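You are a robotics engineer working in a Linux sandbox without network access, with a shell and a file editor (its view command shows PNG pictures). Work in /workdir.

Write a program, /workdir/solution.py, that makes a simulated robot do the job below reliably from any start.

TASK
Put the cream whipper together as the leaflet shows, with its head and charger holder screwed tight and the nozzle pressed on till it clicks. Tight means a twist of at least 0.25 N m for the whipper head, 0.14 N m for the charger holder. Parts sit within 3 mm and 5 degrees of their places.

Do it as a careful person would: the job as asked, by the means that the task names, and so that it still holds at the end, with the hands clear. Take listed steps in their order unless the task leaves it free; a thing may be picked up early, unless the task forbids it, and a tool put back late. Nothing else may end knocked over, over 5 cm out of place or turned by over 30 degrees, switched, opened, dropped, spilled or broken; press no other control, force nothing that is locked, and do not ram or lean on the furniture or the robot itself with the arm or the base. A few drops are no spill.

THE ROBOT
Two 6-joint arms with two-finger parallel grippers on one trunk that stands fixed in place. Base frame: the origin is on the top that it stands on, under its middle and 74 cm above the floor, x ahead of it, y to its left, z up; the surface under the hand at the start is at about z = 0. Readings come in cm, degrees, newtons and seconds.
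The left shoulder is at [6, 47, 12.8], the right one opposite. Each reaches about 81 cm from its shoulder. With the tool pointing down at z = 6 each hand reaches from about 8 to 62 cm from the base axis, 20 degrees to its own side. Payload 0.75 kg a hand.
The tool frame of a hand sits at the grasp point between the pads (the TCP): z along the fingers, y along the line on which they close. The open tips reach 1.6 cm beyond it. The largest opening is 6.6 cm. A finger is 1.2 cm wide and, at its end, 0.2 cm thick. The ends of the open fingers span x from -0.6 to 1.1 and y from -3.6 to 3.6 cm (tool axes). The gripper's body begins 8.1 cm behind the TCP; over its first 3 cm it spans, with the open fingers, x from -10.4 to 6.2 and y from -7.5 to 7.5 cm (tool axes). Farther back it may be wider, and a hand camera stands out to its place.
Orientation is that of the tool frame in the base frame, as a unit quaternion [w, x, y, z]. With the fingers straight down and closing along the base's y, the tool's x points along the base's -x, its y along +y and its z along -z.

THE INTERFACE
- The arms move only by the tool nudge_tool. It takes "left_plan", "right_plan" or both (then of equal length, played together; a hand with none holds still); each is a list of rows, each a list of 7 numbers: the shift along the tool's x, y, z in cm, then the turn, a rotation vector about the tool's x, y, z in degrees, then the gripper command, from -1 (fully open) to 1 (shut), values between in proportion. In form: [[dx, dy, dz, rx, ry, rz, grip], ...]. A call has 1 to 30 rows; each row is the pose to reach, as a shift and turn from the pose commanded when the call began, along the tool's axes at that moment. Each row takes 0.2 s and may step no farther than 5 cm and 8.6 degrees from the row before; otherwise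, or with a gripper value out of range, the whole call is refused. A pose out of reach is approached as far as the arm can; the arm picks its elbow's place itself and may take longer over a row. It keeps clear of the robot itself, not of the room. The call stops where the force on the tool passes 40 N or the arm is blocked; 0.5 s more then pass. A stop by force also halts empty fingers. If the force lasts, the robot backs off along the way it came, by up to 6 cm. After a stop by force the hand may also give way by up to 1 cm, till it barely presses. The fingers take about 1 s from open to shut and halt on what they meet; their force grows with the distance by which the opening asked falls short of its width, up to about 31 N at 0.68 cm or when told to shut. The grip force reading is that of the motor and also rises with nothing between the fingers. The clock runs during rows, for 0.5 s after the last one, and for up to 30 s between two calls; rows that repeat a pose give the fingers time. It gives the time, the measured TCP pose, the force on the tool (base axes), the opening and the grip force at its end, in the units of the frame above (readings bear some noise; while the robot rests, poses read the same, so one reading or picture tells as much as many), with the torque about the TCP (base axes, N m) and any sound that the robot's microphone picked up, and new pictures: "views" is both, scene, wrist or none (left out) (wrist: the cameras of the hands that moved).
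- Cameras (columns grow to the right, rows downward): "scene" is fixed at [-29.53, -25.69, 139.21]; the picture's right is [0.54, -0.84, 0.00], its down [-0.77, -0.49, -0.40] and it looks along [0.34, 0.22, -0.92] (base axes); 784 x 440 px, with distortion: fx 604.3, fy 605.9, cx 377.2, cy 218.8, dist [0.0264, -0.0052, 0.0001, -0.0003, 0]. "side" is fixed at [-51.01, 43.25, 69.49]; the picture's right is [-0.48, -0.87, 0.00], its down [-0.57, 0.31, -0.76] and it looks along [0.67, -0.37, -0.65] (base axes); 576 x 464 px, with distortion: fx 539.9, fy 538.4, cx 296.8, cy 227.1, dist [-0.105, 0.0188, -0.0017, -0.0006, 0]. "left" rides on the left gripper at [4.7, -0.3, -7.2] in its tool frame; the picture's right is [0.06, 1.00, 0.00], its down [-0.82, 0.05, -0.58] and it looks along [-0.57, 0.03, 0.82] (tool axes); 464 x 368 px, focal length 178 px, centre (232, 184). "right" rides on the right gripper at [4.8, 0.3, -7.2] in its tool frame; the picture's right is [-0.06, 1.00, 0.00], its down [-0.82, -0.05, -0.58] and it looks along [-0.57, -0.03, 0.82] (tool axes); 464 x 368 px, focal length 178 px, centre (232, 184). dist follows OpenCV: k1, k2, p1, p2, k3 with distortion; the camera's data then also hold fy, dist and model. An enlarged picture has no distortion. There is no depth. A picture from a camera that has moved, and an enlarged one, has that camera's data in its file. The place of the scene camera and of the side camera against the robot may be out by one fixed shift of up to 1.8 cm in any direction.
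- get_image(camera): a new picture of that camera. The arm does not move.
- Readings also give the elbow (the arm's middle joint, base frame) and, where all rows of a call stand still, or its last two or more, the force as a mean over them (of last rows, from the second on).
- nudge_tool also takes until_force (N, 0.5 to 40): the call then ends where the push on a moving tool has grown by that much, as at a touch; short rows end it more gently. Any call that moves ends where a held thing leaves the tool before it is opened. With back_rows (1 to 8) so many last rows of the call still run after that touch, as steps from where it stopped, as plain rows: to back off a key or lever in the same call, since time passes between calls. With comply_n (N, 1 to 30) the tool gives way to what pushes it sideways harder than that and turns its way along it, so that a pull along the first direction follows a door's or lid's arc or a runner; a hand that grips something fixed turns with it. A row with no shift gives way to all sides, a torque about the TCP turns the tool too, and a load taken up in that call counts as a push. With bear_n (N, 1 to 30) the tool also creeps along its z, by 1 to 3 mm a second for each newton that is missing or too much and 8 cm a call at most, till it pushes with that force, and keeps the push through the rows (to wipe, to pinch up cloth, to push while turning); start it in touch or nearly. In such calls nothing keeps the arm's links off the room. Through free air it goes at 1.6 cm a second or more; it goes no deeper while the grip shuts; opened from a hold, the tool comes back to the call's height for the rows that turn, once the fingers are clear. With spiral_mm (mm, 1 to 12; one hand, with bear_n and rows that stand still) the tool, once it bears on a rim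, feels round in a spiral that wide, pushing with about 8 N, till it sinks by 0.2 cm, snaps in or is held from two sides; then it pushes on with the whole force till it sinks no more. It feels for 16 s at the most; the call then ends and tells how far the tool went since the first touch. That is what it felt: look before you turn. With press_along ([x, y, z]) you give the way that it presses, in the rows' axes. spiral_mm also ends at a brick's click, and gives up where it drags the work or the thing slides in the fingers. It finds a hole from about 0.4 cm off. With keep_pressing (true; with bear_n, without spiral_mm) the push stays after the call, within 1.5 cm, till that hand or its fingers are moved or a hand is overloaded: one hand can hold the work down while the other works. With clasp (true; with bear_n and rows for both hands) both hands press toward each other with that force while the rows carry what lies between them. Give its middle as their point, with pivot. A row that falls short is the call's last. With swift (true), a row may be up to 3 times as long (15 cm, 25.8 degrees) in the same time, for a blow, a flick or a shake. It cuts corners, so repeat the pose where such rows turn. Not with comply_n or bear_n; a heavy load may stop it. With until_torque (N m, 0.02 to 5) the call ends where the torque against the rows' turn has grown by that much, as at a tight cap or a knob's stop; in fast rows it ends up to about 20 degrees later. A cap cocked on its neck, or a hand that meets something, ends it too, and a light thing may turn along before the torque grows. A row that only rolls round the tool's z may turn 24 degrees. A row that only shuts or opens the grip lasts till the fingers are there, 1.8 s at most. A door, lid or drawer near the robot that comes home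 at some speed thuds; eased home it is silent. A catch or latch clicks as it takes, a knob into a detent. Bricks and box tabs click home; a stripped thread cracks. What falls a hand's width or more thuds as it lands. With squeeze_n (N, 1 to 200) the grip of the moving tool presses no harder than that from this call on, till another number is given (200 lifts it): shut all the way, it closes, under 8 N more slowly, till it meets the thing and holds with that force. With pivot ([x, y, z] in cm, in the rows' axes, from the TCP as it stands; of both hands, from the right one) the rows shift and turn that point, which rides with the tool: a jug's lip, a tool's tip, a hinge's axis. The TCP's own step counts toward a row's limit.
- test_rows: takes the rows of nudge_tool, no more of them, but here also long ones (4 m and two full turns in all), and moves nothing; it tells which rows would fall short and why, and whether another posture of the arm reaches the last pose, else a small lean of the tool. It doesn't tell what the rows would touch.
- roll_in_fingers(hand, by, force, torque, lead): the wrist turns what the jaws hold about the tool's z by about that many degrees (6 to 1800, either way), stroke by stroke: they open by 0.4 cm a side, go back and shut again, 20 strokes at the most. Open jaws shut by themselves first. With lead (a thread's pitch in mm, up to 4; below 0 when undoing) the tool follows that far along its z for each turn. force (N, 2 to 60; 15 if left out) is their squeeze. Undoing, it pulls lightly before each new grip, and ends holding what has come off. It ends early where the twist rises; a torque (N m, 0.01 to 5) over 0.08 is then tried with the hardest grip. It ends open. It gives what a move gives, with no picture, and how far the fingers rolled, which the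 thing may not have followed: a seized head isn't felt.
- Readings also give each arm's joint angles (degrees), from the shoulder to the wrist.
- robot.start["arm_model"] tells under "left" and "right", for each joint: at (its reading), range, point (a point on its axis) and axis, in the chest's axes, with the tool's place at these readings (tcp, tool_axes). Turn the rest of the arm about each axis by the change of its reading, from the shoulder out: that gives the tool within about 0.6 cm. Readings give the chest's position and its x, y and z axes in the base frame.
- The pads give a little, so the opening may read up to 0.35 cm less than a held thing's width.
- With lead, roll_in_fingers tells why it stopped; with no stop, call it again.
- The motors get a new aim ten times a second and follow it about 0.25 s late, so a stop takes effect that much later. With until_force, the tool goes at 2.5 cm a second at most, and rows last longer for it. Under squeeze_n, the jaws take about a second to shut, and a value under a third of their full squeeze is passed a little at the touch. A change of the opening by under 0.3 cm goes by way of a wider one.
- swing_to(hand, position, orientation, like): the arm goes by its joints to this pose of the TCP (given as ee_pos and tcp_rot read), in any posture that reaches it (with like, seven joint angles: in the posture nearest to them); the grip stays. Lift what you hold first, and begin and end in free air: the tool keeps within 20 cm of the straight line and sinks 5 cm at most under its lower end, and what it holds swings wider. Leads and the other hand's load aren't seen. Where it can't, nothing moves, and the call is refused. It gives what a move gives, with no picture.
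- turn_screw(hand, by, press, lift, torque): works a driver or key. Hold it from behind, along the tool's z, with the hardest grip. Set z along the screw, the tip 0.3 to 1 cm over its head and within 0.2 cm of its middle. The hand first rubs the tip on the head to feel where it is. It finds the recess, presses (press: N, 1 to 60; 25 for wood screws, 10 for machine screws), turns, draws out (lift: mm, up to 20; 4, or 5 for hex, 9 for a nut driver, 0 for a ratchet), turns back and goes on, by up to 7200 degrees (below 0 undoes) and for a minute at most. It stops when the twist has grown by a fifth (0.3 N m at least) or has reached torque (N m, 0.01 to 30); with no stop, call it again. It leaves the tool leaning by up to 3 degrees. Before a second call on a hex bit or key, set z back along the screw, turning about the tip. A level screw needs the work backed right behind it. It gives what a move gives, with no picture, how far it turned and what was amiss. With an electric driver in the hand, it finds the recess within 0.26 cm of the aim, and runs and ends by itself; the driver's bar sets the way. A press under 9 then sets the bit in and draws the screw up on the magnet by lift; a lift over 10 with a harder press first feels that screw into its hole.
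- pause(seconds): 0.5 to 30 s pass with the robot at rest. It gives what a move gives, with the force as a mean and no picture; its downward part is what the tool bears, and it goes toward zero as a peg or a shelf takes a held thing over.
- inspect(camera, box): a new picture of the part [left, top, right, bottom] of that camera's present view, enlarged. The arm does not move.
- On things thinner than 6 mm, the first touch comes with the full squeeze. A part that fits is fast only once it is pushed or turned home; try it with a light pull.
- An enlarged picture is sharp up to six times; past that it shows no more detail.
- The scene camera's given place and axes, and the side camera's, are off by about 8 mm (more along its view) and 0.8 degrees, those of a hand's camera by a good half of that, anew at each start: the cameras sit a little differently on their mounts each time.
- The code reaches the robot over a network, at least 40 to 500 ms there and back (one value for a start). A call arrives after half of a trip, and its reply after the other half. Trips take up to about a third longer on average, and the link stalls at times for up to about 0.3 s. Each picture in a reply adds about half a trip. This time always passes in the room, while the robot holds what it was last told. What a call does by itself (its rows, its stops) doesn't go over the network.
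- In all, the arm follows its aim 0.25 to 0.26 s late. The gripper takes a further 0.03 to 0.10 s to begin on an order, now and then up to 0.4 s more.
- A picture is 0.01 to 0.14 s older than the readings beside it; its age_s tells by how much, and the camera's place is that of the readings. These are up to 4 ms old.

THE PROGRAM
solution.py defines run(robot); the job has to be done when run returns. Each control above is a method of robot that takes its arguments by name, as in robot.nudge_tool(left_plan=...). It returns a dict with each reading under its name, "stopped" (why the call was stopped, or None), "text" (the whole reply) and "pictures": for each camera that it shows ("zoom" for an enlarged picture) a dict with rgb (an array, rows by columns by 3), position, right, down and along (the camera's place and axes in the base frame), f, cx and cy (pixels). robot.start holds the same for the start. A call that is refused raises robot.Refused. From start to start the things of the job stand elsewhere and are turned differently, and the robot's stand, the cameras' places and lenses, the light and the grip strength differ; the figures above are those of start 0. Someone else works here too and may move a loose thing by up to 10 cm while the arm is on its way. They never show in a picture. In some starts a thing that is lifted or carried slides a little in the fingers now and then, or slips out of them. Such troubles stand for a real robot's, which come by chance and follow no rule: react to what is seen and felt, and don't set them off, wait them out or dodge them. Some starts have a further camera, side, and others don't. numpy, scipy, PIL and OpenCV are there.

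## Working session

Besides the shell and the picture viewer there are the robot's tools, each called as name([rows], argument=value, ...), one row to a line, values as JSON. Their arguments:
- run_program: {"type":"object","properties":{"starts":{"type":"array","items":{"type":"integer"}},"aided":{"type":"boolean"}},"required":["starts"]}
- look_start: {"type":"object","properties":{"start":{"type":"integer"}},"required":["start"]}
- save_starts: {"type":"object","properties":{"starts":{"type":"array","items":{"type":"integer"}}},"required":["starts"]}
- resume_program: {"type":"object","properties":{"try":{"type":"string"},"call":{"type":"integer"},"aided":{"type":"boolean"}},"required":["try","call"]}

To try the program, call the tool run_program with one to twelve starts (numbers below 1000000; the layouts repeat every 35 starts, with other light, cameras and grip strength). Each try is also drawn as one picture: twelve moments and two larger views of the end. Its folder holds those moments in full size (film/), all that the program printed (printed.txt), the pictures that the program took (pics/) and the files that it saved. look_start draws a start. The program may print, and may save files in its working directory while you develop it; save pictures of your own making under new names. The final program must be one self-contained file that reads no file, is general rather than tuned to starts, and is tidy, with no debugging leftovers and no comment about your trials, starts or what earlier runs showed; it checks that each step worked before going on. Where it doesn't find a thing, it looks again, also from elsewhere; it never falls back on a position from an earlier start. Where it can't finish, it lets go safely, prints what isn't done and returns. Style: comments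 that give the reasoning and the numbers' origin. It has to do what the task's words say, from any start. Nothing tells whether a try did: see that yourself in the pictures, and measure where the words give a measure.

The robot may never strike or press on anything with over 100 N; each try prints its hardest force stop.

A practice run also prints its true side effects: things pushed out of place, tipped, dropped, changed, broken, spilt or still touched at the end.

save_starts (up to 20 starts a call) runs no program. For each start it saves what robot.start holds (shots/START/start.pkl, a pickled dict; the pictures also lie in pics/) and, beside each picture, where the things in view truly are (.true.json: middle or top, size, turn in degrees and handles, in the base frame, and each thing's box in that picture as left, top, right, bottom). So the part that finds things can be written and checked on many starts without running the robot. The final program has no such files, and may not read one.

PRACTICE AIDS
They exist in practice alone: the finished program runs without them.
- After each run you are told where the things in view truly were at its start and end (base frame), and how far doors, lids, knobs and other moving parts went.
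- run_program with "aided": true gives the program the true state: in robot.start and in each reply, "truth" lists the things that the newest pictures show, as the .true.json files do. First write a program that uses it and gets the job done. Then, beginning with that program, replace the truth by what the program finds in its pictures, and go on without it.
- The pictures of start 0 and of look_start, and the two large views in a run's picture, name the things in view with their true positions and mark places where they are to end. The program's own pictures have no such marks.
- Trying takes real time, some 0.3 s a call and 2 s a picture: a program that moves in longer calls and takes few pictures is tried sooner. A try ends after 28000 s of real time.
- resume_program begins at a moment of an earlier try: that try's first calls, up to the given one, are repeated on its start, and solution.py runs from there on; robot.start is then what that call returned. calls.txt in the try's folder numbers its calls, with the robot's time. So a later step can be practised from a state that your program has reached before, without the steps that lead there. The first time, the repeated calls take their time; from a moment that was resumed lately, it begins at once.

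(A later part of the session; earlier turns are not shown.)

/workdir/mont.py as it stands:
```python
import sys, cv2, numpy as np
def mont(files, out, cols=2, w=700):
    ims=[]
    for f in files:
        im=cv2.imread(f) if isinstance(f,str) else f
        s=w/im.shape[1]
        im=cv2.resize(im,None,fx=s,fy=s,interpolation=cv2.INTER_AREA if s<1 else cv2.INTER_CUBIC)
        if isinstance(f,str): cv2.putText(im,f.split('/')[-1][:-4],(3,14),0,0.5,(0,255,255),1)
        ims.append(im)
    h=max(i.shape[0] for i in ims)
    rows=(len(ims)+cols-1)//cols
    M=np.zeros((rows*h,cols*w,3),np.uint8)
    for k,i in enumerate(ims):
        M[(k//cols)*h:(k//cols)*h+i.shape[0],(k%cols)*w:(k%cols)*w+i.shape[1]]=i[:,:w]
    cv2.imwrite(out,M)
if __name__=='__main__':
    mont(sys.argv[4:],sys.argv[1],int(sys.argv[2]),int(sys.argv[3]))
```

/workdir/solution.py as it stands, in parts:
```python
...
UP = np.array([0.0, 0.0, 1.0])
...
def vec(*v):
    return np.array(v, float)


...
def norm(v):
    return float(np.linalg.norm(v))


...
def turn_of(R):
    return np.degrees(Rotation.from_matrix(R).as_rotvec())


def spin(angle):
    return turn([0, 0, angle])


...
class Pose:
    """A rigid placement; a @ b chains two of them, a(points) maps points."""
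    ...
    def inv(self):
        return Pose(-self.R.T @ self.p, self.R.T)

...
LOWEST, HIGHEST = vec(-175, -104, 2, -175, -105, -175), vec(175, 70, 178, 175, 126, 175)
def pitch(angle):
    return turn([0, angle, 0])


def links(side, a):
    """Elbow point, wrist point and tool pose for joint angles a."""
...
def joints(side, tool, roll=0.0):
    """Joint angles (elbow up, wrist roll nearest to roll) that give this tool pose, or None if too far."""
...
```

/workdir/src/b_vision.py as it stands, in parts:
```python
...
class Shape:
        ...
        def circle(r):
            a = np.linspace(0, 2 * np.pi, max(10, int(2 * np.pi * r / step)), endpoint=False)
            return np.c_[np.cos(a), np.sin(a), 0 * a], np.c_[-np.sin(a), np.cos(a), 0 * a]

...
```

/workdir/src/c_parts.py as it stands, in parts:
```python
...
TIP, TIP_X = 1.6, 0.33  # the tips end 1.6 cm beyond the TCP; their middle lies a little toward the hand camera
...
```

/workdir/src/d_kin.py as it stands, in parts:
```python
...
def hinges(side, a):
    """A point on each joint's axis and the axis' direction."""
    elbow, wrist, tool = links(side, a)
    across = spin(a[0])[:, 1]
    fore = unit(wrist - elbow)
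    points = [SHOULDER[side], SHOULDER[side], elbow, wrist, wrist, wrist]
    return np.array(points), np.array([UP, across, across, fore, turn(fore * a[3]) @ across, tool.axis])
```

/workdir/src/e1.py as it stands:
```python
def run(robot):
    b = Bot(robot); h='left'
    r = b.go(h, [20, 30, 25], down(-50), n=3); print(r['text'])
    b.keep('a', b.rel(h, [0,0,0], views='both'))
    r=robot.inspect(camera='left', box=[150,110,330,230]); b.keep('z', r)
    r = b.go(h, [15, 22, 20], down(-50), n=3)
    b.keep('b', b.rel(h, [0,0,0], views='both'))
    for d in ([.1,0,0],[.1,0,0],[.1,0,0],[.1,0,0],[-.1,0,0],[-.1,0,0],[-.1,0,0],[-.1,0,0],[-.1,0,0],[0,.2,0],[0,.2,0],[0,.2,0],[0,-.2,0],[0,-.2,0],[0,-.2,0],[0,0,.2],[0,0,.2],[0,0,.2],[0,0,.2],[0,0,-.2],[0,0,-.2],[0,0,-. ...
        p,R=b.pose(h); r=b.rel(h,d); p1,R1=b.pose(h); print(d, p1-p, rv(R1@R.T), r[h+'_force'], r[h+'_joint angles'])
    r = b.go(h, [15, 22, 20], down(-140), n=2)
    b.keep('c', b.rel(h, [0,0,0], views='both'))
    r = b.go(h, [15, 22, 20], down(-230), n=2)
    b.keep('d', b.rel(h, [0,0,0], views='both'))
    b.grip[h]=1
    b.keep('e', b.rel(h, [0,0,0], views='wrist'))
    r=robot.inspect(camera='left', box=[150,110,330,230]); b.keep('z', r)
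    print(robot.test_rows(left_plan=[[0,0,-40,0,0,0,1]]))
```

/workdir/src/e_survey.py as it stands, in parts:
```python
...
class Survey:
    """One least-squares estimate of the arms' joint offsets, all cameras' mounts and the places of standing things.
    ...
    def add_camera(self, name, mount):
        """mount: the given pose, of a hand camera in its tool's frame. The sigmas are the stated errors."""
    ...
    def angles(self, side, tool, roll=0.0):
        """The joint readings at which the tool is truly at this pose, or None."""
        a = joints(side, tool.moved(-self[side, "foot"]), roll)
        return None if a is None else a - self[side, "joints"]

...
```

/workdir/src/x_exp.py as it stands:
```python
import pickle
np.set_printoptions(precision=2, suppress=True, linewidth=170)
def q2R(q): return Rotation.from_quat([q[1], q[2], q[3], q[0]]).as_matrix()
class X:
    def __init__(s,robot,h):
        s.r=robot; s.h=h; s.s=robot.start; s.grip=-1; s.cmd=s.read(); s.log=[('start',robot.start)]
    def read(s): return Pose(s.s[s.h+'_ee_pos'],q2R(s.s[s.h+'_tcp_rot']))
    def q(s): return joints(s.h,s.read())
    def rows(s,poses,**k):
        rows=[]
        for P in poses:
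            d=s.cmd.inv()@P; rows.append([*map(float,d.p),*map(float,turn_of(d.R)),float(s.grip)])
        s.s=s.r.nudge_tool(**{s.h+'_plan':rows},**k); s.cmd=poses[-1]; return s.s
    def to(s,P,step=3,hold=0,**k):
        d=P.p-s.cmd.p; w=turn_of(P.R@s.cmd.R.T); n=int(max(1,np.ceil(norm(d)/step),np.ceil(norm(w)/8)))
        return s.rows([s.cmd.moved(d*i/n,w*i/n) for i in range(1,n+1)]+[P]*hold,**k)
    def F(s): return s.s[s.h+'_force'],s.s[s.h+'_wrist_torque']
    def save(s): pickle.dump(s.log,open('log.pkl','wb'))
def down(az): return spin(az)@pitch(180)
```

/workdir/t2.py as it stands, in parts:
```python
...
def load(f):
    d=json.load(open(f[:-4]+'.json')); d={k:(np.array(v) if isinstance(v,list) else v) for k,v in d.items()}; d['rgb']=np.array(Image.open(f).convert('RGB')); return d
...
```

View /workdir/runs/006_start6/pics/000_scene.png

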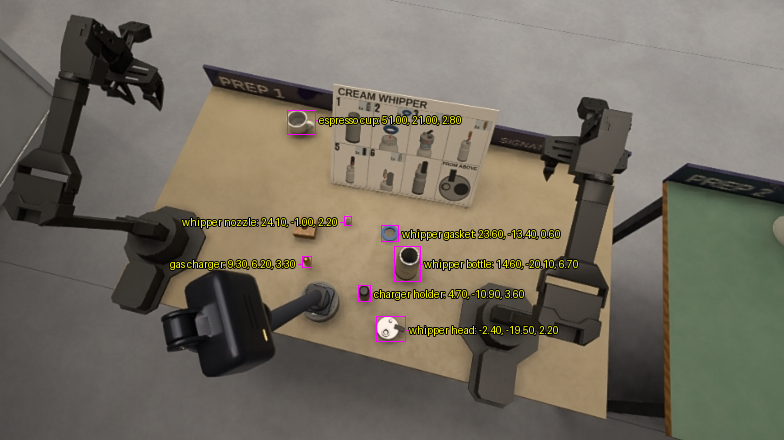

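```bash
cd /workdir; mkdir -p exp; mv src/e1.py src/e2.py src/e3.py src/base0.py src/x_exp.py exp/; 
cat > src/f_arm.py <<'EOF'


# ---------------------------------------------------------------- moving an arm

OPEN = 6.6
# Friction holds a joint until its aim leads by this much (degrees); measured by creeping each joint to and fro.
PLAY = vec(0.2, 0.7, 0.35, 0.15, 0.3, 0.2)
STIFFNESS = vec(0.75, 3.0, 4.0, 0.17, 0.65, 0.18)  # N m per degree, from the force readings of the same trials


def down(heading):
    """Tool axes with the fingers straight down and the hand camera looking toward the heading."""
    return spin(heading) @ pitch(180)


def line(start, end, step=3.0, degrees=7.0):
    """Poses along the straight way, without the start."""
    shift, rotation = end.p - start.p, turn_of(end.R @ start.R.T)
    n = int(max(1, np.ceil(norm(shift) / step), np.ceil(norm(rotation) / degrees)))
    return [start.moved(shift * i / n, rotation * i / n) for i in range(1, n + 1)]


class Arm:
    """Takes true tool poses and commands ahead of them by each joint's play and sag, which it learns as it goes."""

    def __init__(self, robot, side, survey):
        self.robot, self.side, self.survey = robot, side, survey
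        self.read(robot.start)
        self.aim = self.angles.copy()  # the joint angles last commanded; rows are given from their pose
        self.slack, self.sag = np.zeros(6), np.zeros(6)
        self.grip = 1 - 2 * min(self.width, OPEN) / OPEN

    def read(self, reply):
        self.reply = reply
        w, x, y, z = reply[self.side + "_tcp_rot"]
        pose = Pose(reply[self.side + "_ee_pos"], Rotation.from_quat([x, y, z, w]).as_matrix())
        mirror = -1 if self.side == "left" else 1
        told = np.delete(reply[self.side + "_joint angles"], 2) * (mirror, 1, 1, mirror, 1, mirror)
        exact = joints(self.side, pose, told[5])  # the pose is read more finely than the joints
        self.angles = exact if exact is not None and np.abs(exact - told).max() < 2 else told
        self.width = reply[self.side + "_gripper_width"]
        self.force, self.torque = vec(*reply[self.side + "_force"]), vec(*reply[self.side + "_wrist_torque"])

    @property
    def tool(self):
        return self.survey.tool(self.side, self.angles)

    def solve(self, poses):
        """Joint readings for a run of tool poses, or None where one is out of reach."""
        path, roll = [], self.angles[5]
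        for pose in poses:
            a = self.survey.angles(self.side, pose, roll)
            if a is None or (a < LOWEST).any() or (a > HIGHEST).any():
                return None
            path.append(a)
            roll = a[5]
        return path

    def send(self, aims, **options):
        """Command these joint angles, in as many rows and calls as the limits per row and call need."""
        last = self.aim
        steps = []
        for aim in aims:
            move = links(self.side, last)[2].inv() @ links(self.side, aim)[2]
            n = int(max(1, np.ceil(norm(move.p) / 4.6), np.ceil(norm(turn_of(move.R)) / 8.2)))
            steps += [last + (aim - last) * i / n for i in range(1, n + 1)]
            last = aim
        views = options.pop("views", "none")
        while steps:
            start = links(self.side, self.aim)[2].inv()
            moves = [start @ links(self.side, aim)[2] for aim in steps[:30]]
            count = next((i for i, move in enumerate(moves) if norm(turn_of(move.R)) > 170), len(moves))
            rows = [[*move.p.tolist(), *turn_of(move.R).tolist(), float(self.grip)] for move in moves[:count]]
            self.aim, steps = steps[count - 1], steps[count:]
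            self.read(self.robot.nudge_tool(**{self.side + "_plan": rows}, views="none" if steps else views, **options))
            if self.reply["stopped"]:  # the robot now aims at about where it is
                self.aim = self.angles + self.sag
                self.slack = np.zeros(6)
                return False
        return True

    def follow(self, path, push=None, rest=0, **options):
        """Go through these joint readings; push is a force (N, base axes) to exert on whatever is there."""
        before = last = self.angles
        slack, aims, moving = self.slack, [], np.zeros(6, bool)
        for a in path:
            moving = np.abs(a - last) > 0.04
            slack = np.where(moving, 0.8 * PLAY * np.sign(a - last), slack)
            last = np.where(moving, a, last)
            aims.append(a + slack + self.sag + self.yielding(a, push))
        done = self.send(aims + aims[-1:] * rest, **options)
        if done and push is None:
            lag = self.aim - self.angles
            moved = np.abs(self.angles - before) > 0.1
            self.slack = np.where(moved & (np.abs(slack) > 0.5 * PLAY), slack, np.clip(lag - self.sag, -0.8 * PLAY, 0.8 * PLAY))
            self.sag = np.clip(lag - self.slack, -2, 2)
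        return done

    def yielding(self, a, force):
        """By how much the joints give under a force at the tool."""
        if force is None:
            return np.zeros(6)
        points, axes = hinges(self.side, a)
        return np.cross(axes, links(self.side, a)[2].p - points) @ force / 100 / STIFFNESS

    def go(self, pose, step=3.0, within=None, **options):
        """Straight to a pose; with within (cm), correct until the readings say that the tool is that near."""
        done = self.follow(self.solve(line(self.tool, pose, step)), **options)
        for _ in range(4 if within and done else 0):
            if self.miss(pose) < within:
                break
            self.follow(self.solve([pose]))
        return done

    def miss(self, pose):
        off = pose.inv() @ self.tool
        return max(norm(off.p), 0.15 * norm(turn_of(off.R)))

    def open(self, width=OPEN, **options):
        self.grip = 1 - 2 * min(width, OPEN) / OPEN
        self.send([self.aim], **options)

    def shut(self, squeeze=200, **options):
        self.grip = 1
        self.send([self.aim] * 2, squeeze_n=squeeze, **options)
EOF
cat > exp/common.py <<'EOF'
import pickle
np.set_printoptions(precision=2, suppress=True, linewidth=170)
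def known(robot):
    S=Survey(); h='right'; S.add_camera(h,Pose()); S.add_camera('left',Pose())
    S.x[S.index[h,'joints']]=[0.79,0.31,-0.07,-2.54,-1.04,-0.44]; S.x[S.index[h,'foot']]=[-0.44,0.28,0]
    return S
def TR(r): return {t['name'].split()[-1]:t for t in r.get('truth',[])}
def short(t): return (t['centre'],t['yaw'],t['tilt'],t['foot_top_z'])
def extra(r): return [l for l in r['text'].split('\n') if not l.startswith(('left','right_','chest','time','right joints'))]
def st(a,tag=''): print(tag,'t%.0f'%a.reply['time'],'p',a.tool.p,'w',a.width,a.reply[a.side+'_finger_force'],'F',a.force,'T',a.torque,a.reply['stopped'] or '',extra(a.reply) or '')
EOF
cat > mk.sh <<'EOF'
#!/bin/bash
cd /workdir
if [ $# -gt 0 ]; then cat src/[a-k]_*.py exp/common.py "$@" > solution.py; else cat src/[a-z]_*.py > solution.py; fi
EOF
cat > exp/m1.py <<'EOF'
def run(robot):
    S=known(robot); a=Arm(robot,'right',S); T=TR(robot.start); log=[]
    def look(tag,*names):
        r=robot.get_image(camera='right'); log.append((tag,r)); t=TR(r)
        print(tag,[(n,short(t[n])) for n in names if n in t]); return t
    B=vec(*T['bottle']['centre'][:2],0); G=vec(*T['gasket']['centre'][:2],0); H=vec(*T['head']['centre'][:2],0)-spin(T['head']['yaw'])@vec(0,.65,0)
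    R=down(70)
    def at(p,z,R=R,x=0): return Pose(p+z*UP-R@vec(x,0,TIP),R)
    a.go(at(G,20)); st(a,'over'); print(a.sag,a.slack)
    P=at(G,2.5,x=.33); a.go(P,within=.05); print('miss',a.tool.p-P.p,a.sag,a.slack)
    P=at(G,.35,x=.33); a.go(P,step=.7); print('miss',a.tool.p-P.p); a.go(P,within=.05); st(a,'down'); look('g0','gasket')
    a.shut(12); st(a,'shut'); look('g1','gasket')
    a.go(at(G,17)); st(a,'lift'); t=look('g2','gasket'); hold=a.tool.inv()(vec(*t['gasket']['centre'])); print('hold',hold)
    def place(z): return Pose(B+z*UP-R@hold,R)
    P=place(14.6); a.go(place(17)); a.go(P,within=.05); print('miss',a.tool.p-P.p); t=look('g3','gasket','bottle')
    P=place(13.6); a.go(P,step=.3); st(a,'in'); print('miss',a.tool.p-P.p); look('g4','gasket','bottle')
    a.open(); st(a,'open'); look('g5','gasket','bottle')
    a.go(place(19)); look('g6','gasket','bottle')
    # head: lever along +y of the head; fingers close along the head's x
    yaw=T['head']['yaw']; az=min([yaw+90,yaw-90,yaw+270,yaw-270],key=lambda v:abs(v-110)); R=down(az); print('az',az)
    a.go(at(H,20,R)); P=at(H,5.5,R); a.go(P,within=.05); look('h0','head')
    P=at(H,.8,R); a.go(P,step=1); print('miss',a.tool.p-P.p); st(a,'down'); look('h1','head')
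    a.shut(); st(a,'shut'); look('h2','head')
    a.go(at(H,19,R)); st(a,'lift'); look('h3','head'); print(a.angles)
    pickle.dump(log,open('log.pkl','wb'))
EOF
./mk.sh exp/m1.py
```

```text
(no output)
```

run_program(starts=[6], aided=true)

```text
start 6: the program ran to its end; ended at 42 s after 43 calls; force stops 0; side effects: whipper head is still touched; picture: runs/007_start6/film.png
truly, at the start (base frame, cm): whipper bottle middle [14.6, -20.1, 6.7], turned -94.0 degrees; whipper gasket middle [23.6, -13.4, 0.6], turned 18.0 degrees; gas charger middle [9.3, 6.2, 3.3], turned -153.0 degrees; whipper head middle [-2.4, -19.5, 2.2], turned 170.0 degrees; charger holder middle [4.7, -10.9, 3.6], turned -18.0 degrees; whipper nozzle middle [24.1, -1.0, 2.2], turned -99.0 degrees; espresso cup middle [51.0, 21.0, 2.8], turned -90.0 degrees
truly, at the end (base frame, cm): whipper bottle middle [14.6, -20.1, 6.7], turned -94.0 degrees; whipper gasket middle [14.7, -20.0, 13.7], turned 15.0 degrees; gas charger middle [9.3, 6.2, 3.3], turned -153.0 degrees; whipper head middle [-2.8, -20.2, 20.2], turned 171.0 degrees; charger holder middle [4.7, -10.9, 3.6], turned -18.0 degrees; whipper nozzle middle [24.1, -1.0, 2.2], turned -99.0 degrees; charger block middle [19.0, 10.0, 1.6], turned -84.0 degrees; espresso cup middle [51.0, 21.0, 2.8], turned -90.0 degrees
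over t3 p [ 23.64 -13.43  21.  ] w 6.6 0.2 F [-3.9 -8.  -2.7] T [-0.21  0.06  0.  ]  
[-0.3  -0.76 -0.19  0.69 -0.15 -0.37] [ 0.16  0.56 -0.28  0.12 -0.24 -0.16]
miss [-0.17 -0.08  0.04] [-0.05 -0.79 -0.2   0.95 -0.25 -0.23] [ 0.16 -0.55 -0.21  0.12  0.24 -0.16]
miss [0.12 0.21 0.21]
down t14 p [ 23.8  -12.86   2.08] w 6.6 0.1 F [ 5.3  5.8 -1.9] T [-0.15  0.17 -0.03]  
g0 [('gasket', ([23.6, -13.4, 0.6], 18.0, 0, [0.0, 1.1]))]
shut t17 p [ 23.76 -12.86   2.09] w 4.62 11.7 F [ 2.8  4.7 -0.1] T [ 0.01  0.03 -0.01]  
g1 [('gasket', ([23.6, -13.4, 0.6], 17.0, 0, [0.0, 1.1]))]
lift t19 p [ 23.39 -13.38  18.41] w 4.62 12.0 F [-0.4  0.2 -5.2] T [ 0.1  -0.17  0.01]  
g2 [('gasket', ([23.2, -14.1, 16.9], 18.0, 1, [16.3, 17.5]))]
hold [ 0.73 -0.07  1.51]
miss [0.01 0.1  0.08]
g3 [('gasket', ([14.6, -19.9, 14.7], 17.0, 0, [14.1, 15.2])), ('bottle', ([14.6, -20.1, 6.7], -94.0, 0, [0.0, 13.4]))]
in t26 p [ 14.89 -19.33  15.29] w 4.62 11.6 F [0.1 1.3 6.9] T [-0.21  0.03  0.03]  
miss [0.1  0.06 0.18]
g4 [('gasket', ([14.8, -19.9, 13.7], 17.0, 7, [12.8, 14.7])), ('bottle', ([14.6, -20.1, 6.7], -94.0, 0, [0.0, 13.5]))]
open t28 p [ 14.89 -19.32  15.15] w 6.61 0.0 F [-0.7 -0.3  2.5] T [ 0.04  0.04 -0.05]  
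g5 [('gasket', ([14.7, -20.0, 13.7], 15.0, 8, [12.7, 14.7])), ('bottle', ([14.6, -20.1, 6.7], -94.0, 0, [0.0, 13.4]))]
g6 [('gasket', ([14.7, -20.0, 13.7], 15.0, 8, [12.7, 14.7])), ('bottle', ([14.6, -20.1, 6.7], -94.0, 0, [0.0, 13.4]))]
az 80.0
h0 [('head', ([-2.4, -19.5, 2.2], 170.0, 0, [0.0, 4.4]))]
miss [0.12 0.3  0.15]
down t38 p [ -2.16 -18.56   2.55] w 6.61 0.1 F [-0.4  0.   3.1] T [-0.13 -0.09  0.03]  
h1 [('head', ([-2.4, -19.5, 2.2], 170.0, 0, [0.0, 4.4]))]
shut t40 p [ -2.12 -18.6    2.44] w 5.73 31.0 F [-1.4  1.9  8. ] T [-0.3  -0.22 -0.01]  
h2 [('head', ([-2.3, -19.5, 2.2], 170.0, 0, [0.0, 4.4]))]
lift t42 p [ -2.66 -19.19  20.38] w 5.73 30.5 F [ 0.2  1.2 -6. ] T [0.09 0.12 0.02]  
h3 [('head', ([-2.8, -20.2, 20.2], 171.0, 1, [17.9, 22.4]))]
[105.7  -13.44 108.99   2.73  85.67  26.17]
```

```bash
cd /workdir; cat > exp/m2.py <<'EOF'
def run(robot):
    S=known(robot); a=Arm(robot,'right',S); log=[]; rng=np.random.default_rng(0)
    send=a.send
    def spy(aims,**k):
        b=(a.aim.copy(),a.angles.copy(),a.reply['time']); r=send(aims,**k); log.append((b,np.array(aims),a.angles.copy(),a.reply['time'],a.sag.copy(),a.slack.copy())); return r
    a.send=spy
    for P0 in (Pose([23,-13,24],down(70)),Pose([25,-30,6],down(40))):
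        a.go(Pose(P0.p*(1,1,0)+26*UP,P0.R)); a.go(P0); a0=a.aim.copy(); d=np.zeros(6)
        for i in range(110):
            if i%6==0: sg=rng.choice([-1,1],6)*np.where(abs(d)>1.5,0,1)-np.sign(d)*(abs(d)>1.5); step=sg*PLAY*rng.uniform(.8,2.5,6)
            else: step=sg*rng.choice([0,.05,.1,.2,.3],6)
            d=d+step; a.send([a0+d])
    pickle.dump(log,open('log.pkl','wb'))
EOF
./mk.sh exp/m2.py
```

```text
(no output)
```

run_program(starts=[6], aided=true)

```text
start 6: the program ran to its end; ended at 192 s after 224 calls; force stops 0; side effects: none; picture: runs/008_start6/film.png
truly, at the start (base frame, cm): whipper bottle middle [14.6, -20.1, 6.7], turned -94.0 degrees; whipper gasket middle [23.6, -13.4, 0.6], turned 18.0 degrees; gas charger middle [9.3, 6.2, 3.3], turned -153.0 degrees; whipper head middle [-2.4, -19.5, 2.2], turned 170.0 degrees; charger holder middle [4.7, -10.9, 3.6], turned -18.0 degrees; whipper nozzle middle [24.1, -1.0, 2.2], turned -99.0 degrees; espresso cup middle [51.0, 21.0, 2.8], turned -90.0 degrees
truly, at the end (base frame, cm): whipper bottle middle [14.6, -20.1, 6.7], turned -94.0 degrees; whipper gasket middle [23.6, -13.4, 0.6], turned 18.0 degrees; gas charger middle [9.3, 6.2, 3.3], turned -153.0 degrees; whipper head middle [-2.4, -19.5, 2.2], turned 170.0 degrees; charger holder middle [4.7, -10.9, 3.6], turned -18.0 degrees; whipper nozzle middle [24.1, -1.0, 2.2], turned -99.0 degrees; leaflet middle [45.6, -13.0, 13.3], turned -87.0 degrees; charger block middle [19.0, 10.0, 1.6], turned -84.0 degrees; espresso cup middle [51.0, 21.0, 2.8], turned -90.0 degrees
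```

```bash
cd /workdir; python3 -c "import matplotlib; print(matplotlib.__version__)"; cat > t11.py <<'EOF'
from dv import *
L=pickle.load(open('runs/008_start6/log.pkl','rb'))
A=np.array([e[1][-1] for e in L]); Q=np.array([e[2] for e in L])
W=1500;H=170
im=np.full((6*H,W,3),255,'u1')
for j in range(6):
    for lo,hi,x0 in ((2,112,0),(114,224,750)):
        a=A[lo:hi,j]; q=Q[lo:hi,j]; m=(a.max()+a.min())/2; s=H/(a.max()-a.min()+1.0)
        for arr,c in ((a,(0,0,255)),(q+np.mean(a-q),(255,0,0))):
            pts=np.int32(np.c_[x0+np.arange(len(arr))*6.7,H*j+H/2-(arr-m)*s]); cv2.polylines(im,[pts],False,c,1)
            for p in pts: cv2.circle(im,tuple(map(int,p)),2,c,-1)
        cv2.putText(im,'j%d range %.1f meanlag %.2f'%(j,a.max()-a.min(),np.mean(a-q)),(x0+5,H*j+14),0,.5,(0,0,0))
cv2.imwrite('v/j.png',im)
for j in (0,1,2):
  print(j); print(np.c_[np.diff(A[1:50,j]),np.diff(Q[1:50,j]),(A-Q)[2:50,j]].T)
EOF
python3 t11.py
```

```text
0
[[ 0.17  0.1   0.05  0.3   0.    0.   -0.49 -0.1  -0.1  -0.1  -0.2  -0.05 -0.24 -0.3  -0.1  -0.2  -0.3  -0.2   0.3   0.1   0.    0.3   0.3   0.   -0.44 -0.1  -0.2
  -0.1   0.   -0.05  0.35  0.2   0.2   0.1   0.2   0.05  0.44  0.05  0.2   0.1   0.05  0.    0.5   0.1   0.2   0.    0.2   0.2 ]
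 [ 0.02 -0.02 -0.03  0.09  0.01  0.21 -0.08 -0.21 -0.3   0.04 -0.19 -0.07 -0.34 -0.35 -0.13  0.   -0.33 -0.44  0.33 -0.02  0.11  0.06  0.32  0.03 -0.04 -0.09 -0.28
  -0.07  0.02  0.01  0.02  0.18  0.3  -0.05  0.31  0.04  0.38  0.02  0.45 -0.05  0.06  0.03  0.57  0.02  0.12 -0.01  0.38  0.19]
 [-0.44 -0.32 -0.24 -0.03 -0.04 -0.25 -0.66 -0.56 -0.35 -0.5  -0.51 -0.49 -0.39 -0.34 -0.31 -0.52 -0.48 -0.24 -0.27 -0.14 -0.25 -0.01 -0.03 -0.06 -0.46 -0.47 -0.39
  -0.43 -0.45 -0.51 -0.17 -0.15 -0.25 -0.1  -0.22 -0.21 -0.15 -0.12 -0.37 -0.21 -0.23 -0.26 -0.33 -0.25 -0.17 -0.16 -0.34 -0.33]]
1
[[ 1.53  0.3   0.3   0.    0.05  0.   -1.38 -0.2  -0.1  -0.05 -0.1  -0.3  -1.6  -0.2  -0.1  -0.1   0.    0.    1.3   0.1   0.1   0.3   0.3   0.3  -1.13 -0.1   0.
   0.   -0.2   0.   -0.87 -0.05 -0.3  -0.1  -0.3  -0.1   1.05  0.2   0.3   0.    0.1   0.05  0.94  0.3   0.3   0.2   0.05  0.1 ]
 [ 0.26  0.13  0.42  0.19  0.02  0.03 -0.17 -0.33 -0.12 -0.15  0.04 -0.24 -1.65 -0.15 -0.07 -0.09 -0.17  0.03  0.25  0.12  0.15  0.32  0.29  0.36 -0.11 -0.08 -0.06
   0.02 -0.18 -0.11 -0.6  -0.08 -0.34 -0.1  -0.36 -0.35  0.26  0.01  0.35  0.01  0.05  0.05  0.76  0.31  0.6   0.22  0.02  0.05]
 [ 0.01  0.17  0.06 -0.14 -0.1  -0.13 -1.33 -1.21 -1.19 -1.09 -1.23 -1.29 -1.24 -1.29 -1.32 -1.33 -1.15 -1.19 -0.13 -0.16 -0.21 -0.23 -0.22 -0.28 -1.3  -1.32 -1.26
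  -1.28 -1.3  -1.19 -1.45 -1.43 -1.39 -1.39 -1.33 -1.08 -0.29 -0.1  -0.15 -0.15 -0.11 -0.11  0.06  0.06 -0.25 -0.27 -0.24 -0.19]]
2
[[ 0.82  0.05  0.1   0.    0.1   0.    0.67  0.3   0.2   0.2   0.1   0.05 -0.31 -0.2  -0.3  -0.3  -0.2  -0.1  -0.87 -0.1  -0.05  0.   -0.2   0.    0.42  0.2   0.3
   0.3   0.    0.1  -0.42 -0.3   0.   -0.1  -0.2   0.   -0.77 -0.1  -0.2  -0.1  -0.1  -0.3  -0.39 -0.1  -0.3   0.   -0.3  -0.2 ]
 [ 0.75  0.29  0.07 -0.    0.02  0.03  0.54  0.22  0.31  0.26 -0.05  0.09 -0.06  0.04 -0.01 -0.33 -0.09 -0.13 -0.94 -0.11 -0.17 -0.14 -0.03 -0.16 -0.05  0.02  0.31
   0.37 -0.04  0.26 -0.02 -0.25 -0.09  0.04 -0.04 -0.04 -0.93 -0.01 -0.15 -0.   -0.08 -0.16 -0.34 -0.13 -0.67 -0.14 -0.05 -0.17]
 [ 0.24  0.    0.04  0.04  0.12  0.09  0.22  0.29  0.19  0.13  0.28  0.24 -0.01 -0.25 -0.53 -0.51 -0.62 -0.59 -0.52 -0.51 -0.39 -0.25 -0.42 -0.26  0.21  0.39  0.38
   0.31  0.35  0.19 -0.21 -0.26 -0.17 -0.31 -0.47 -0.43 -0.28 -0.37 -0.42 -0.51 -0.53 -0.68 -0.72 -0.69 -0.32 -0.18 -0.43 -0.46]]Traceback (most recent call last):
  File "<string>", line 1, in <module>
    import matplotlib; print(matplotlib.__version__)
    ^^^^^^^^^^^^^^^^^
ModuleNotFoundError: No module named 'matplotlib'
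```

View /workdir/v/j.png

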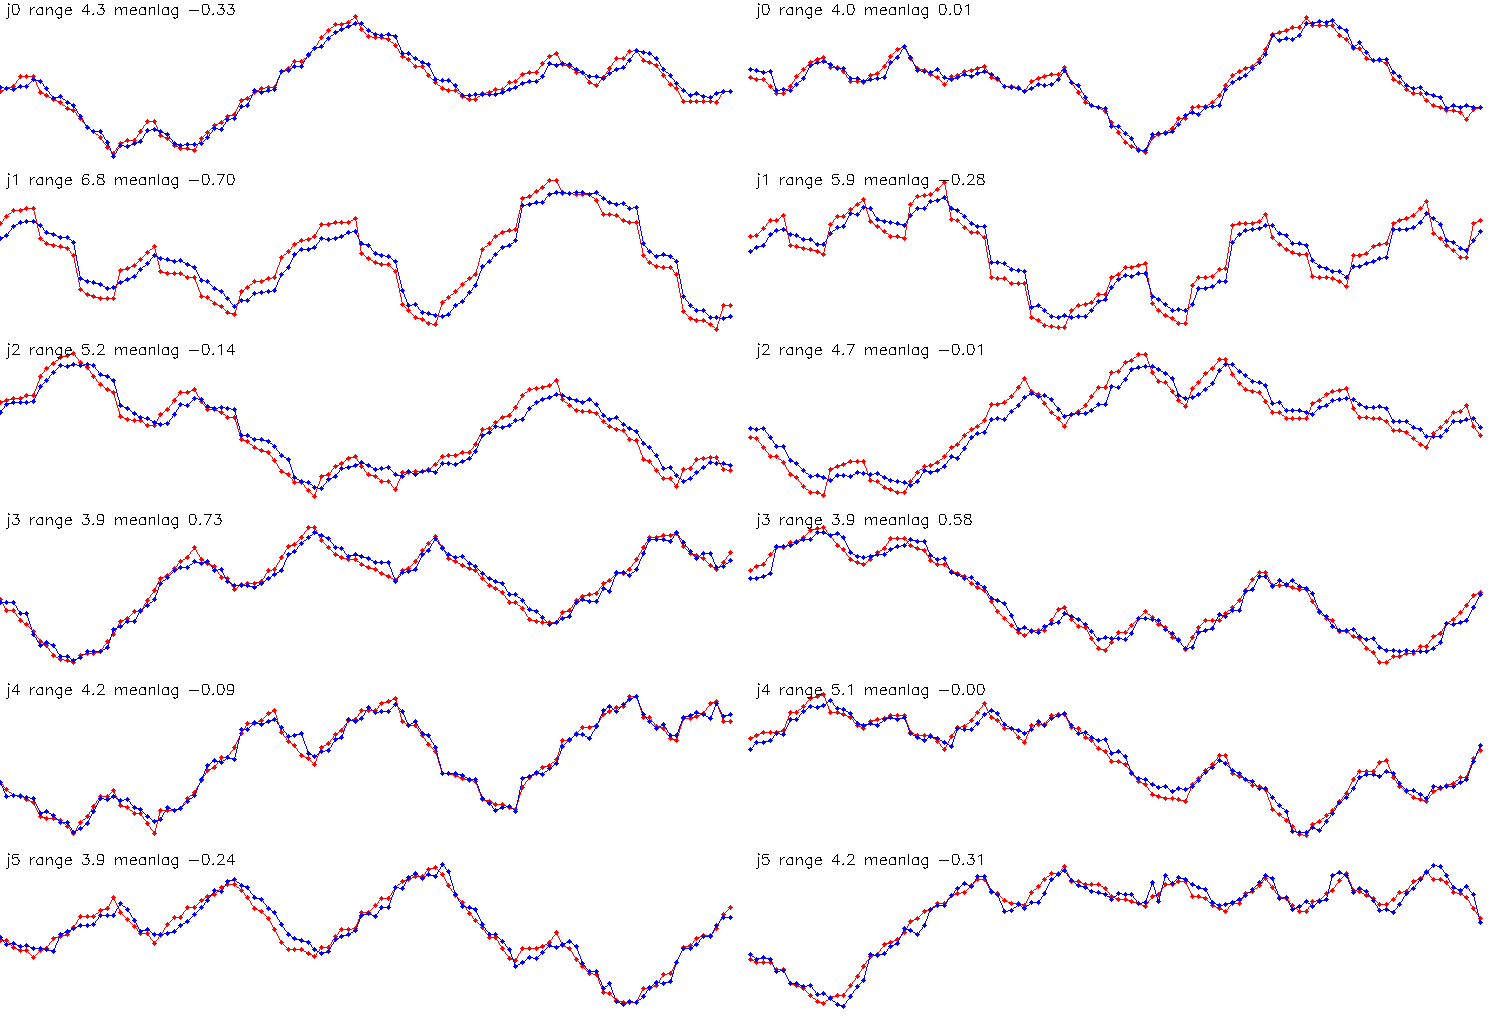

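```bash
cd /workdir; cat > t11.py <<'EOF'
from dv import *
L=pickle.load(open('runs/008_start6/log.pkl','rb'))
A=np.array([e[1][-1] for e in L]); Q=np.array([e[2] for e in L])
for j in range(6):
    for lo,hi in ((2,112),(114,224)):
        a=A[lo:hi,j]; q=Q[lo:hi,j]; q0=Q[lo-1:hi-1,j]
        def res(x):
            lag=a-q0-x[0]; mv=np.sign(lag)*np.maximum(abs(lag)-x[1],0)
            return q-(q0+x[3]*mv+x[2]*(lag-mv))
        r=least_squares(res,[np.mean(a-q),.2,0,1]); e=r.fun
        lag=a-q0-r.x[0]; ins=abs(lag)<r.x[1]
        print(j,r.x,'sd %.3f'%e.std(),'inside sd %.3f n%d'%(e[ins].std(),ins.sum()),'ac %.2f'%np.corrcoef(e[1:],e[:-1])[0,1])
    dq=np.diff(Q[2:,j]); ks=np.arange(.05,.2,.002); print('  quantum',[(round(k,3),round(abs(np.exp(2j*np.pi*Q[2:,j]/k).mean()),2)) for k in ks if abs(np.exp(2j*np.pi*Q[2:,j]/k).mean())>.2])
EOF
python3 t11.py
```

```text
0 [-0.31  0.19  0.11  0.89] sd 0.091 inside sd 0.056 n37 ac 0.00
0 [0.02 0.21 0.26 0.99] sd 0.097 inside sd 0.068 n47 ac 0.03
  quantum []
1 [-0.67  0.59  0.03  0.92] sd 0.108 inside sd 0.058 n28 ac 0.22
1 [-0.29  0.49  0.08  0.9 ] sd 0.107 inside sd 0.055 n31 ac 0.01
  quantum []
2 [-0.13  0.39  0.13  0.79] sd 0.113 inside sd 0.092 n46 ac 0.15
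2 [-0.01  0.3  -0.06  0.68] sd 0.092 inside sd 0.061 n20 ac -0.01
  quantum []
3 [0.72 0.26 0.36 0.94] sd 0.108 inside sd 0.092 n46 ac -0.08
3 [0.59 0.22 0.26 0.76] sd 0.118 inside sd 0.083 n45 ac -0.04
  quantum [(np.float64(0.078), np.float64(0.2))]
4 [-0.12  0.39  0.49  1.53] sd 0.129 inside sd 0.120 n82 ac 0.02
4 [-0.    0.35  0.39  0.89] sd 0.134 inside sd 0.113 n65 ac 0.10
  quantum []
5 [-0.24  0.2   0.39  0.62] sd 0.136 inside sd 0.112 n34 ac 0.03
5 [-0.31  0.11  0.48  0.69] sd 0.178 inside sd 0.112 n26 ac 0.08
  quantum []
```

```bash
cd /workdir; python3 - <<'EOF'
s=open('src/f_arm.py').read()
a=s.index('    def follow('); b=s.index('    def yielding')
s=s[:a]+'''    def follow(self, path, push=None, rest=0, touching=False, **options):
        """Go through these joint readings; push is a force (N, base axes) to exert on whatever is there."""
        before = last = self.angles
        lead, aims = np.zeros(6), []
        for a in path:
            moving = np.abs(a - last) > 0.07
            lead, last = np.where(moving, PLAY * np.sign(a - last), lead), np.where(moving, a, last)
            aims.append(a + lead + self.sag + self.yielding(a, push))
        done = self.send(aims + aims[-1:] * rest, **options)
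        if done and push is None and not touching:
            lag = self.aim - self.angles
            told = np.where(lead != 0, lag - lead, np.clip(self.sag, lag - PLAY, lag + PLAY))
            # Each landing scatters by 0.1 degrees, so after a short move only a part of the miss is sag.
            self.sag += np.clip(0.45 + norm(self.angles - before) / 40, 0, 1) * np.clip(told - self.sag, -1.5, 1.5)
        return done

'''+s[b:]
s=s.replace("PLAY = vec(0.2, 0.7, 0.35, 0.15, 0.3, 0.2)","PLAY = vec(0.17, 0.55, 0.35, 0.15, 0.17, 0.15)")
s=s.replace("self.slack, self.sag = np.zeros(6), np.zeros(6)","self.sag = np.zeros(6)")
s=s.replace("""                self.aim = self.angles + self.sag
                self.slack = np.zeros(6)
""","""                self.aim, self.sag = self.angles.copy(), np.zeros(6)
""")
s=s.replace("range(4 if within","range(6 if within")
open('src/f_arm.py','w').write(s)
EOF
cat > exp/m1.py <<'EOF'
def run(robot):
    S=known(robot); a=Arm(robot,'right',S); T=TR(robot.start); log=[]
    def look(tag,*names):
        r=robot.get_image(camera='right'); log.append((tag,r,a.angles.copy())); t=TR(r)
        print(tag,[(n,short(t[n])) for n in names if n in t]); return t
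    B=vec(*T['bottle']['centre'][:2],0); G=vec(*T['gasket']['centre'][:2],0); H=vec(*T['head']['centre'][:2],0)-spin(T['head']['yaw'])@vec(0,.65,0)
    R=down(70)
    def at(p,z,R=R,x=0): return Pose(p+z*UP-R@vec(x,0,TIP),R)
    def go(P,**k):
        t=a.reply['time']; a.go(P,**k); print('  miss',a.tool.p-P.p,'dt %.1f'%(a.reply['time']-t),a.sag)
    go(at(G,20)); go(at(G,2.5,x=.33),within=.08)
    go(at(G,.45,x=.33),step=.7,within=.08); 
    a.shut(); st(a,'shut')
    go(at(G,17)); t=look('g2','gasket'); hold=a.tool.inv()(vec(*t['gasket']['centre'])); print('hold',hold)
    def place(z): return Pose(B+z*UP-R@hold,R)
    go(place(17)); go(place(14.2),within=.06); t=look('g3','gasket','bottle')
    go(place(13.4),step=.3,touching=True); st(a,'in'); look('g4','gasket','bottle')
    a.open(); st(a,'open')
    go(place(19)); look('g6','gasket','bottle')
    yaw=T['head']['yaw']; az=80; R=down(az)
    go(at(H,20,R)); go(at(H,5.,R),within=.08)
    go(at(H,.8,R),step=1); a.shut(); st(a,'shut')
    go(at(H,19,R)); t=look('h3','head'); hold=a.tool.inv()(vec(*t['head']['centre'])-spin(t['head']['yaw'])@vec(0,.65,0)-2.2*UP); print('hold',hold)
    def place(z,R): return Pose(B+z*UP-R@hold,R)
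    R=down(72+150); go(place(18,down(147))); go(place(18,R)); print(a.angles); go(place(14.3,R),within=.06); look('h4','head','bottle')
    for z in (13.6,13.1,12.6,12.1):
        go(place(z,R),step=.3,touching=True); st(a,z); look('h5','head','bottle','gasket')
    pickle.dump(log,open('log.pkl','wb'))
EOF
./mk.sh exp/m1.py
```

```text
(no output)
```

run_program(starts=[6], aided=true)

```text
start 6: the program ran to its end; ended at 51 s after 48 calls; force stops 0; side effects: whipper head is still touched; picture: runs/009_start6/film.png
truly, at the start (base frame, cm): whipper bottle middle [14.6, -20.1, 6.7], turned -94.0 degrees; whipper gasket middle [23.6, -13.4, 0.6], turned 18.0 degrees; gas charger middle [9.3, 6.2, 3.3], turned -153.0 degrees; whipper head middle [-2.4, -19.5, 2.2], turned 170.0 degrees; charger holder middle [4.7, -10.9, 3.6], turned -18.0 degrees; whipper nozzle middle [24.1, -1.0, 2.2], turned -99.0 degrees; espresso cup middle [51.0, 21.0, 2.8], turned -90.0 degrees
truly, at the end (base frame, cm): whipper bottle middle [14.6, -20.1, 6.7], turned -95.0 degrees; whipper gasket middle [14.7, -20.1, 13.4], turned 16.0 degrees; gas charger middle [9.3, 6.2, 3.3], turned -153.0 degrees; whipper head middle [15.2, -19.6, 15.0], turned -48.0 degrees; charger holder middle [4.7, -10.9, 3.6], turned -18.0 degrees; whipper nozzle middle [24.1, -1.0, 2.2], turned -99.0 degrees; leaflet middle [45.6, -13.0, 13.3], turned -87.0 degrees; charger block middle [19.0, 10.0, 1.6], turned -84.0 degrees; espresso cup middle [51.0, 21.0, 2.8], turned -90.0 degrees
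14.6, -20.1, 6.7], -94.0, 0, [0.0, 13.4]))]
open t22 p [ 14.82 -19.71  14.97] w 6.57 0.1 F [ 0.1 -2.2  8.3] T [-0.2   0.21  0.07]  
  miss [-0.11 -0.06 -0.03] dt 1.2 [-0.44 -0.31 -0.48  0.87  0.14 -0.4 ]
g6 [('gasket', ([14.6, -20.2, 13.4], 16.0, 0, [12.8, 13.9])), ('bottle', ([14.5, -20.2, 6.7], -95.0, 0, [0.0, 13.4]))]
  miss [ 0.1  -0.05 -0.28] dt 2.0 [-0.29 -0.77 -0.57  0.87 -0.16 -0.42]
  miss [-0.03  0.02 -0.05] dt 5.2 [ 0.05 -0.79 -0.41  0.92 -0.07 -0.29]
  miss [ 0.15 -0.01  0.02] dt 1.6 [ 0.19 -0.61 -0.61  0.9   0.13 -0.04]
shut t34 p [ -2.15 -18.86   2.27] w 5.75 30.9 F [-0.8  2.2  7.4] T [-0.2   0.16  0.03]  
  miss [-0.22 -0.12 -0.28] dt 2.1 [-0.17 -0.83 -0.93  0.71  0.24 -0.06]
h3 [('head', ([-2.6, -19.7, 20.4], 170.0, 1, [18.1, 22.6]))]
hold [ 0.06 -0.03  2.12]
  miss [0.   0.05 0.37] dt 2.8 [-0.37 -0.52 -0.52  0.96  0.02 -0.52]
  miss [-0.    0.1  -0.12] dt 3.0 [-0.11 -0.67 -0.6   0.49  0.33 -0.34]
[  70.2   -14.79  111.01    3.01   84.51 -150.5 ]
  miss [-0.01 -0.01  0.03] dt 4.4 [-0.02 -0.62 -0.29  0.7   0.05 -0.26]
h4 [('head', ([15.1, -19.8, 16.4], -48.0, 0, [14.1, 18.6])), ('bottle', ([14.5, -20.2, 6.7], -95.0, 0, [0.0, 13.4]))]
  miss [0.01 0.03 0.01] dt 1.4 [-0.02 -0.62 -0.29  0.7   0.05 -0.26]
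13.6 t47 p [ 14.59 -20.13  15.73] w 5.75 31.6 F [0.5 0.9 2.9] T [-0.17  0.09  0.05]  
h5 [('head', ([15.1, -19.8, 15.7], -48.0, 0, [13.4, 17.9])), ('bottle', ([14.5, -20.2, 6.7], -95.0, 0, [0.0, 13.4])), ('gasket', ([14.6, -20.2, 13.4], 16.0, 0, [12.8, 13.9]))]
  miss [-0.05  0.06  0.01] dt 1.2 [-0.02 -0.62 -0.29  0.7   0.05 -0.26]
13.1 t48 p [ 14.52 -20.1   15.24] w 5.75 31.4 F [0.9 0.5 3. ] T [-0.16  0.1  -0.05]  
h5 [('head', ([15.0, -19.8, 15.2], -48.0, 1, [12.9, 17.4])), ('bottle', ([14.5, -20.2, 6.7], -95.0, 0, [0.0, 13.4])), ('gasket', ([14.6, -20.3, 13.4], 16.0, 0, [12.8, 13.9]))]
  miss [0.01 0.11 0.36] dt 1.2 [-0.02 -0.62 -0.29  0.7   0.05 -0.26]
12.6 t50 p [ 14.59 -20.05  15.08] w 5.75 31.0 F [-0.9 -1.1 11.9] T [-0.24 -0.08 -0.03]  
h5 [('head', ([15.1, -19.7, 15.0], -48.0, 0, [12.8, 17.2])), ('bottle', ([14.6, -20.2, 6.7], -95.0, 0, [0.0, 13.4])), ('gasket', ([14.7, -20.2, 13.4], 16.0, 0, [12.8, 13.9]))]
  miss [0.11 0.26 0.73] dt 1.6 [-0.02 -0.62 -0.29  0.7   0.05 -0.26]
12.1 t51 p [ 14.69 -19.9   14.95] w 5.75 30.9 F [ 0.1 -0.5 18.3] T [-0.29 -0.05 -0.01]  
h5 [('head', ([15.2, -19.6, 15.0], -48.0, 1, [12.8, 17.3])), ('bottle', ([14.6, -20.1, 6.7], -95.0, 1, [0.0, 13.5])), ('gasket', ([14.7, -20.1, 13.4], 16.0, 1, [12.8, 14.0]))]
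```

```bash
cd /workdir; head -16 runs/009_start6/printed.txt; tail -12 runs/009_start6/calls.txt | cut -c1-150; ls runs/009_start6/pics; python3 mont.py v/a.png 3 1392 $(ls runs/009_start6/pics/*right.png | sed -n '2,10p')
```

```text
  miss [-0.05 -0.02 -0.57] dt 3.2 [-0.45 -0.62 -0.32  0.74 -0.04 -0.53]
  miss [ 0.01 -0.04  0.07] dt 5.1 [ 0.16 -0.68 -0.14  0.71 -0.13 -0.29]
  miss [ 0.04  0.06 -0.  ] dt 3.2 [ 0.16 -0.57 -0.09  0.74 -0.05 -0.29]
shut t13 p [ 23.77 -12.98   2.07] w 4.57 30.9 F [-0.9 -1.5  0.3] T [ 0.21 -0.1  -0.06]  
  miss [-0.11  0.04 -0.33] dt 1.9 [ 0.06 -0.74 -0.51  0.6   0.35  0.05]
g2 [('gasket', ([23.4, -13.8, 16.8], 18.0, 0, [16.3, 17.4]))]
hold [ 0.44 -0.06  1.47]
  miss [-0.08  0.12  0.3 ] dt 1.7 [-0.4  -0.44 -0.22  0.94  0.32 -0.46]
  miss [-0.01  0.    0.04] dt 2.6 [-0.33 -0.44 -0.31  0.87  0.12 -0.4 ]
g3 [('gasket', ([14.6, -20.1, 14.2], 18.0, 0, [13.6, 14.7])), ('bottle', ([14.6, -20.1, 6.7], -94.0, 0, [0.0, 13.4]))]
  miss [ 0.05 -0.02  0.08] dt 1.5 [-0.33 -0.44 -0.31  0.87  0.12 -0.4 ]
in t21 p [ 14.74 -19.69  14.95] w 4.57 30.5 F [-0.2  1.4  9. ] T [-0.22  0.11  0.08]  
g4 [('gasket', ([14.6, -20.2, 13.4], 17.0, 0, [12.9, 14.0])), ('bottle', ([14.6, -20.1, 6.7], -94.0, 0, [0.0, 13.4]))]
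open t22 p [ 14.82 -19.71  14.97] w 6.57 0.1 F [ 0.1 -2.2  8.3] T [-0.2   0.21  0.07]  
  miss [-0.11 -0.06 -0.03] dt 1.2 [-0.44 -0.31 -0.48  0.87  0.14 -0.4 ]
g6 [('gasket', ([14.6, -20.2, 13.4], 16.0, 0, [12.8, 13.9])), ('bottle', ([14.5, -20.2, 6.7], -95.0, 0, [0.0, 13.4]))]
37 44.1 s nudge_tool
38 44.9 s nudge_tool
39 45.8 s nudge_tool
40 45.9 s get_image
41 47.2 s nudge_tool
42 47.3 s get_image
43 48.4 s nudge_tool
44 48.5 s get_image
45 49.6 s nudge_tool
46 49.8 s get_image
47 51.2 s nudge_tool
48 51.4 s get_image
000_left.json
000_left.png
000_right.json
000_right.png
000_scene.json
000_scene.png
000_side.json
000_side.png
014_right.json
014_right.png
020_right.json
020_right.png
022_right.json
022_right.png
026_right.json
026_right.png
038_right.json
038_right.png
047_right.json
047_right.png
050_right.json
050_right.png
052_right.json
052_right.png
054_right.json
054_right.png
056_right.json
056_right.png
```

View /workdir/v/a.png

```text
read_image /workdir/v/a.png failed: ret.returncode=1, ret.stderr=b'convert: the picture is 4176x3312 pixels; each side may be at most 4096\n'
```

```bash
cd /workdir; cat mont.py; python3 mont.py v/a.png 3 464 $(ls runs/009_start6/pics/*right.png | sed -n '2,7p')
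```

```text
import sys, cv2, numpy as np
def mont(files, out, cols=2, w=700):
    ims=[]
    for f in files:
        im=cv2.imread(f) if isinstance(f,str) else f
        s=w/im.shape[1]
        im=cv2.resize(im,None,fx=s,fy=s,interpolation=cv2.INTER_AREA if s<1 else cv2.INTER_CUBIC)
        if isinstance(f,str): cv2.putText(im,f.split('/')[-1][:-4],(3,14),0,0.5,(0,255,255),1)
        ims.append(im)
    h=max(i.shape[0] for i in ims)
    rows=(len(ims)+cols-1)//cols
    M=np.zeros((rows*h,cols*w,3),np.uint8)
    for k,i in enumerate(ims):
        M[(k//cols)*h:(k//cols)*h+i.shape[0],(k%cols)*w:(k%cols)*w+i.shape[1]]=i[:,:w]
    cv2.imwrite(out,M)
if __name__=='__main__':
    mont(sys.argv[4:],sys.argv[1],int(sys.argv[2]),int(sys.argv[3]))
```

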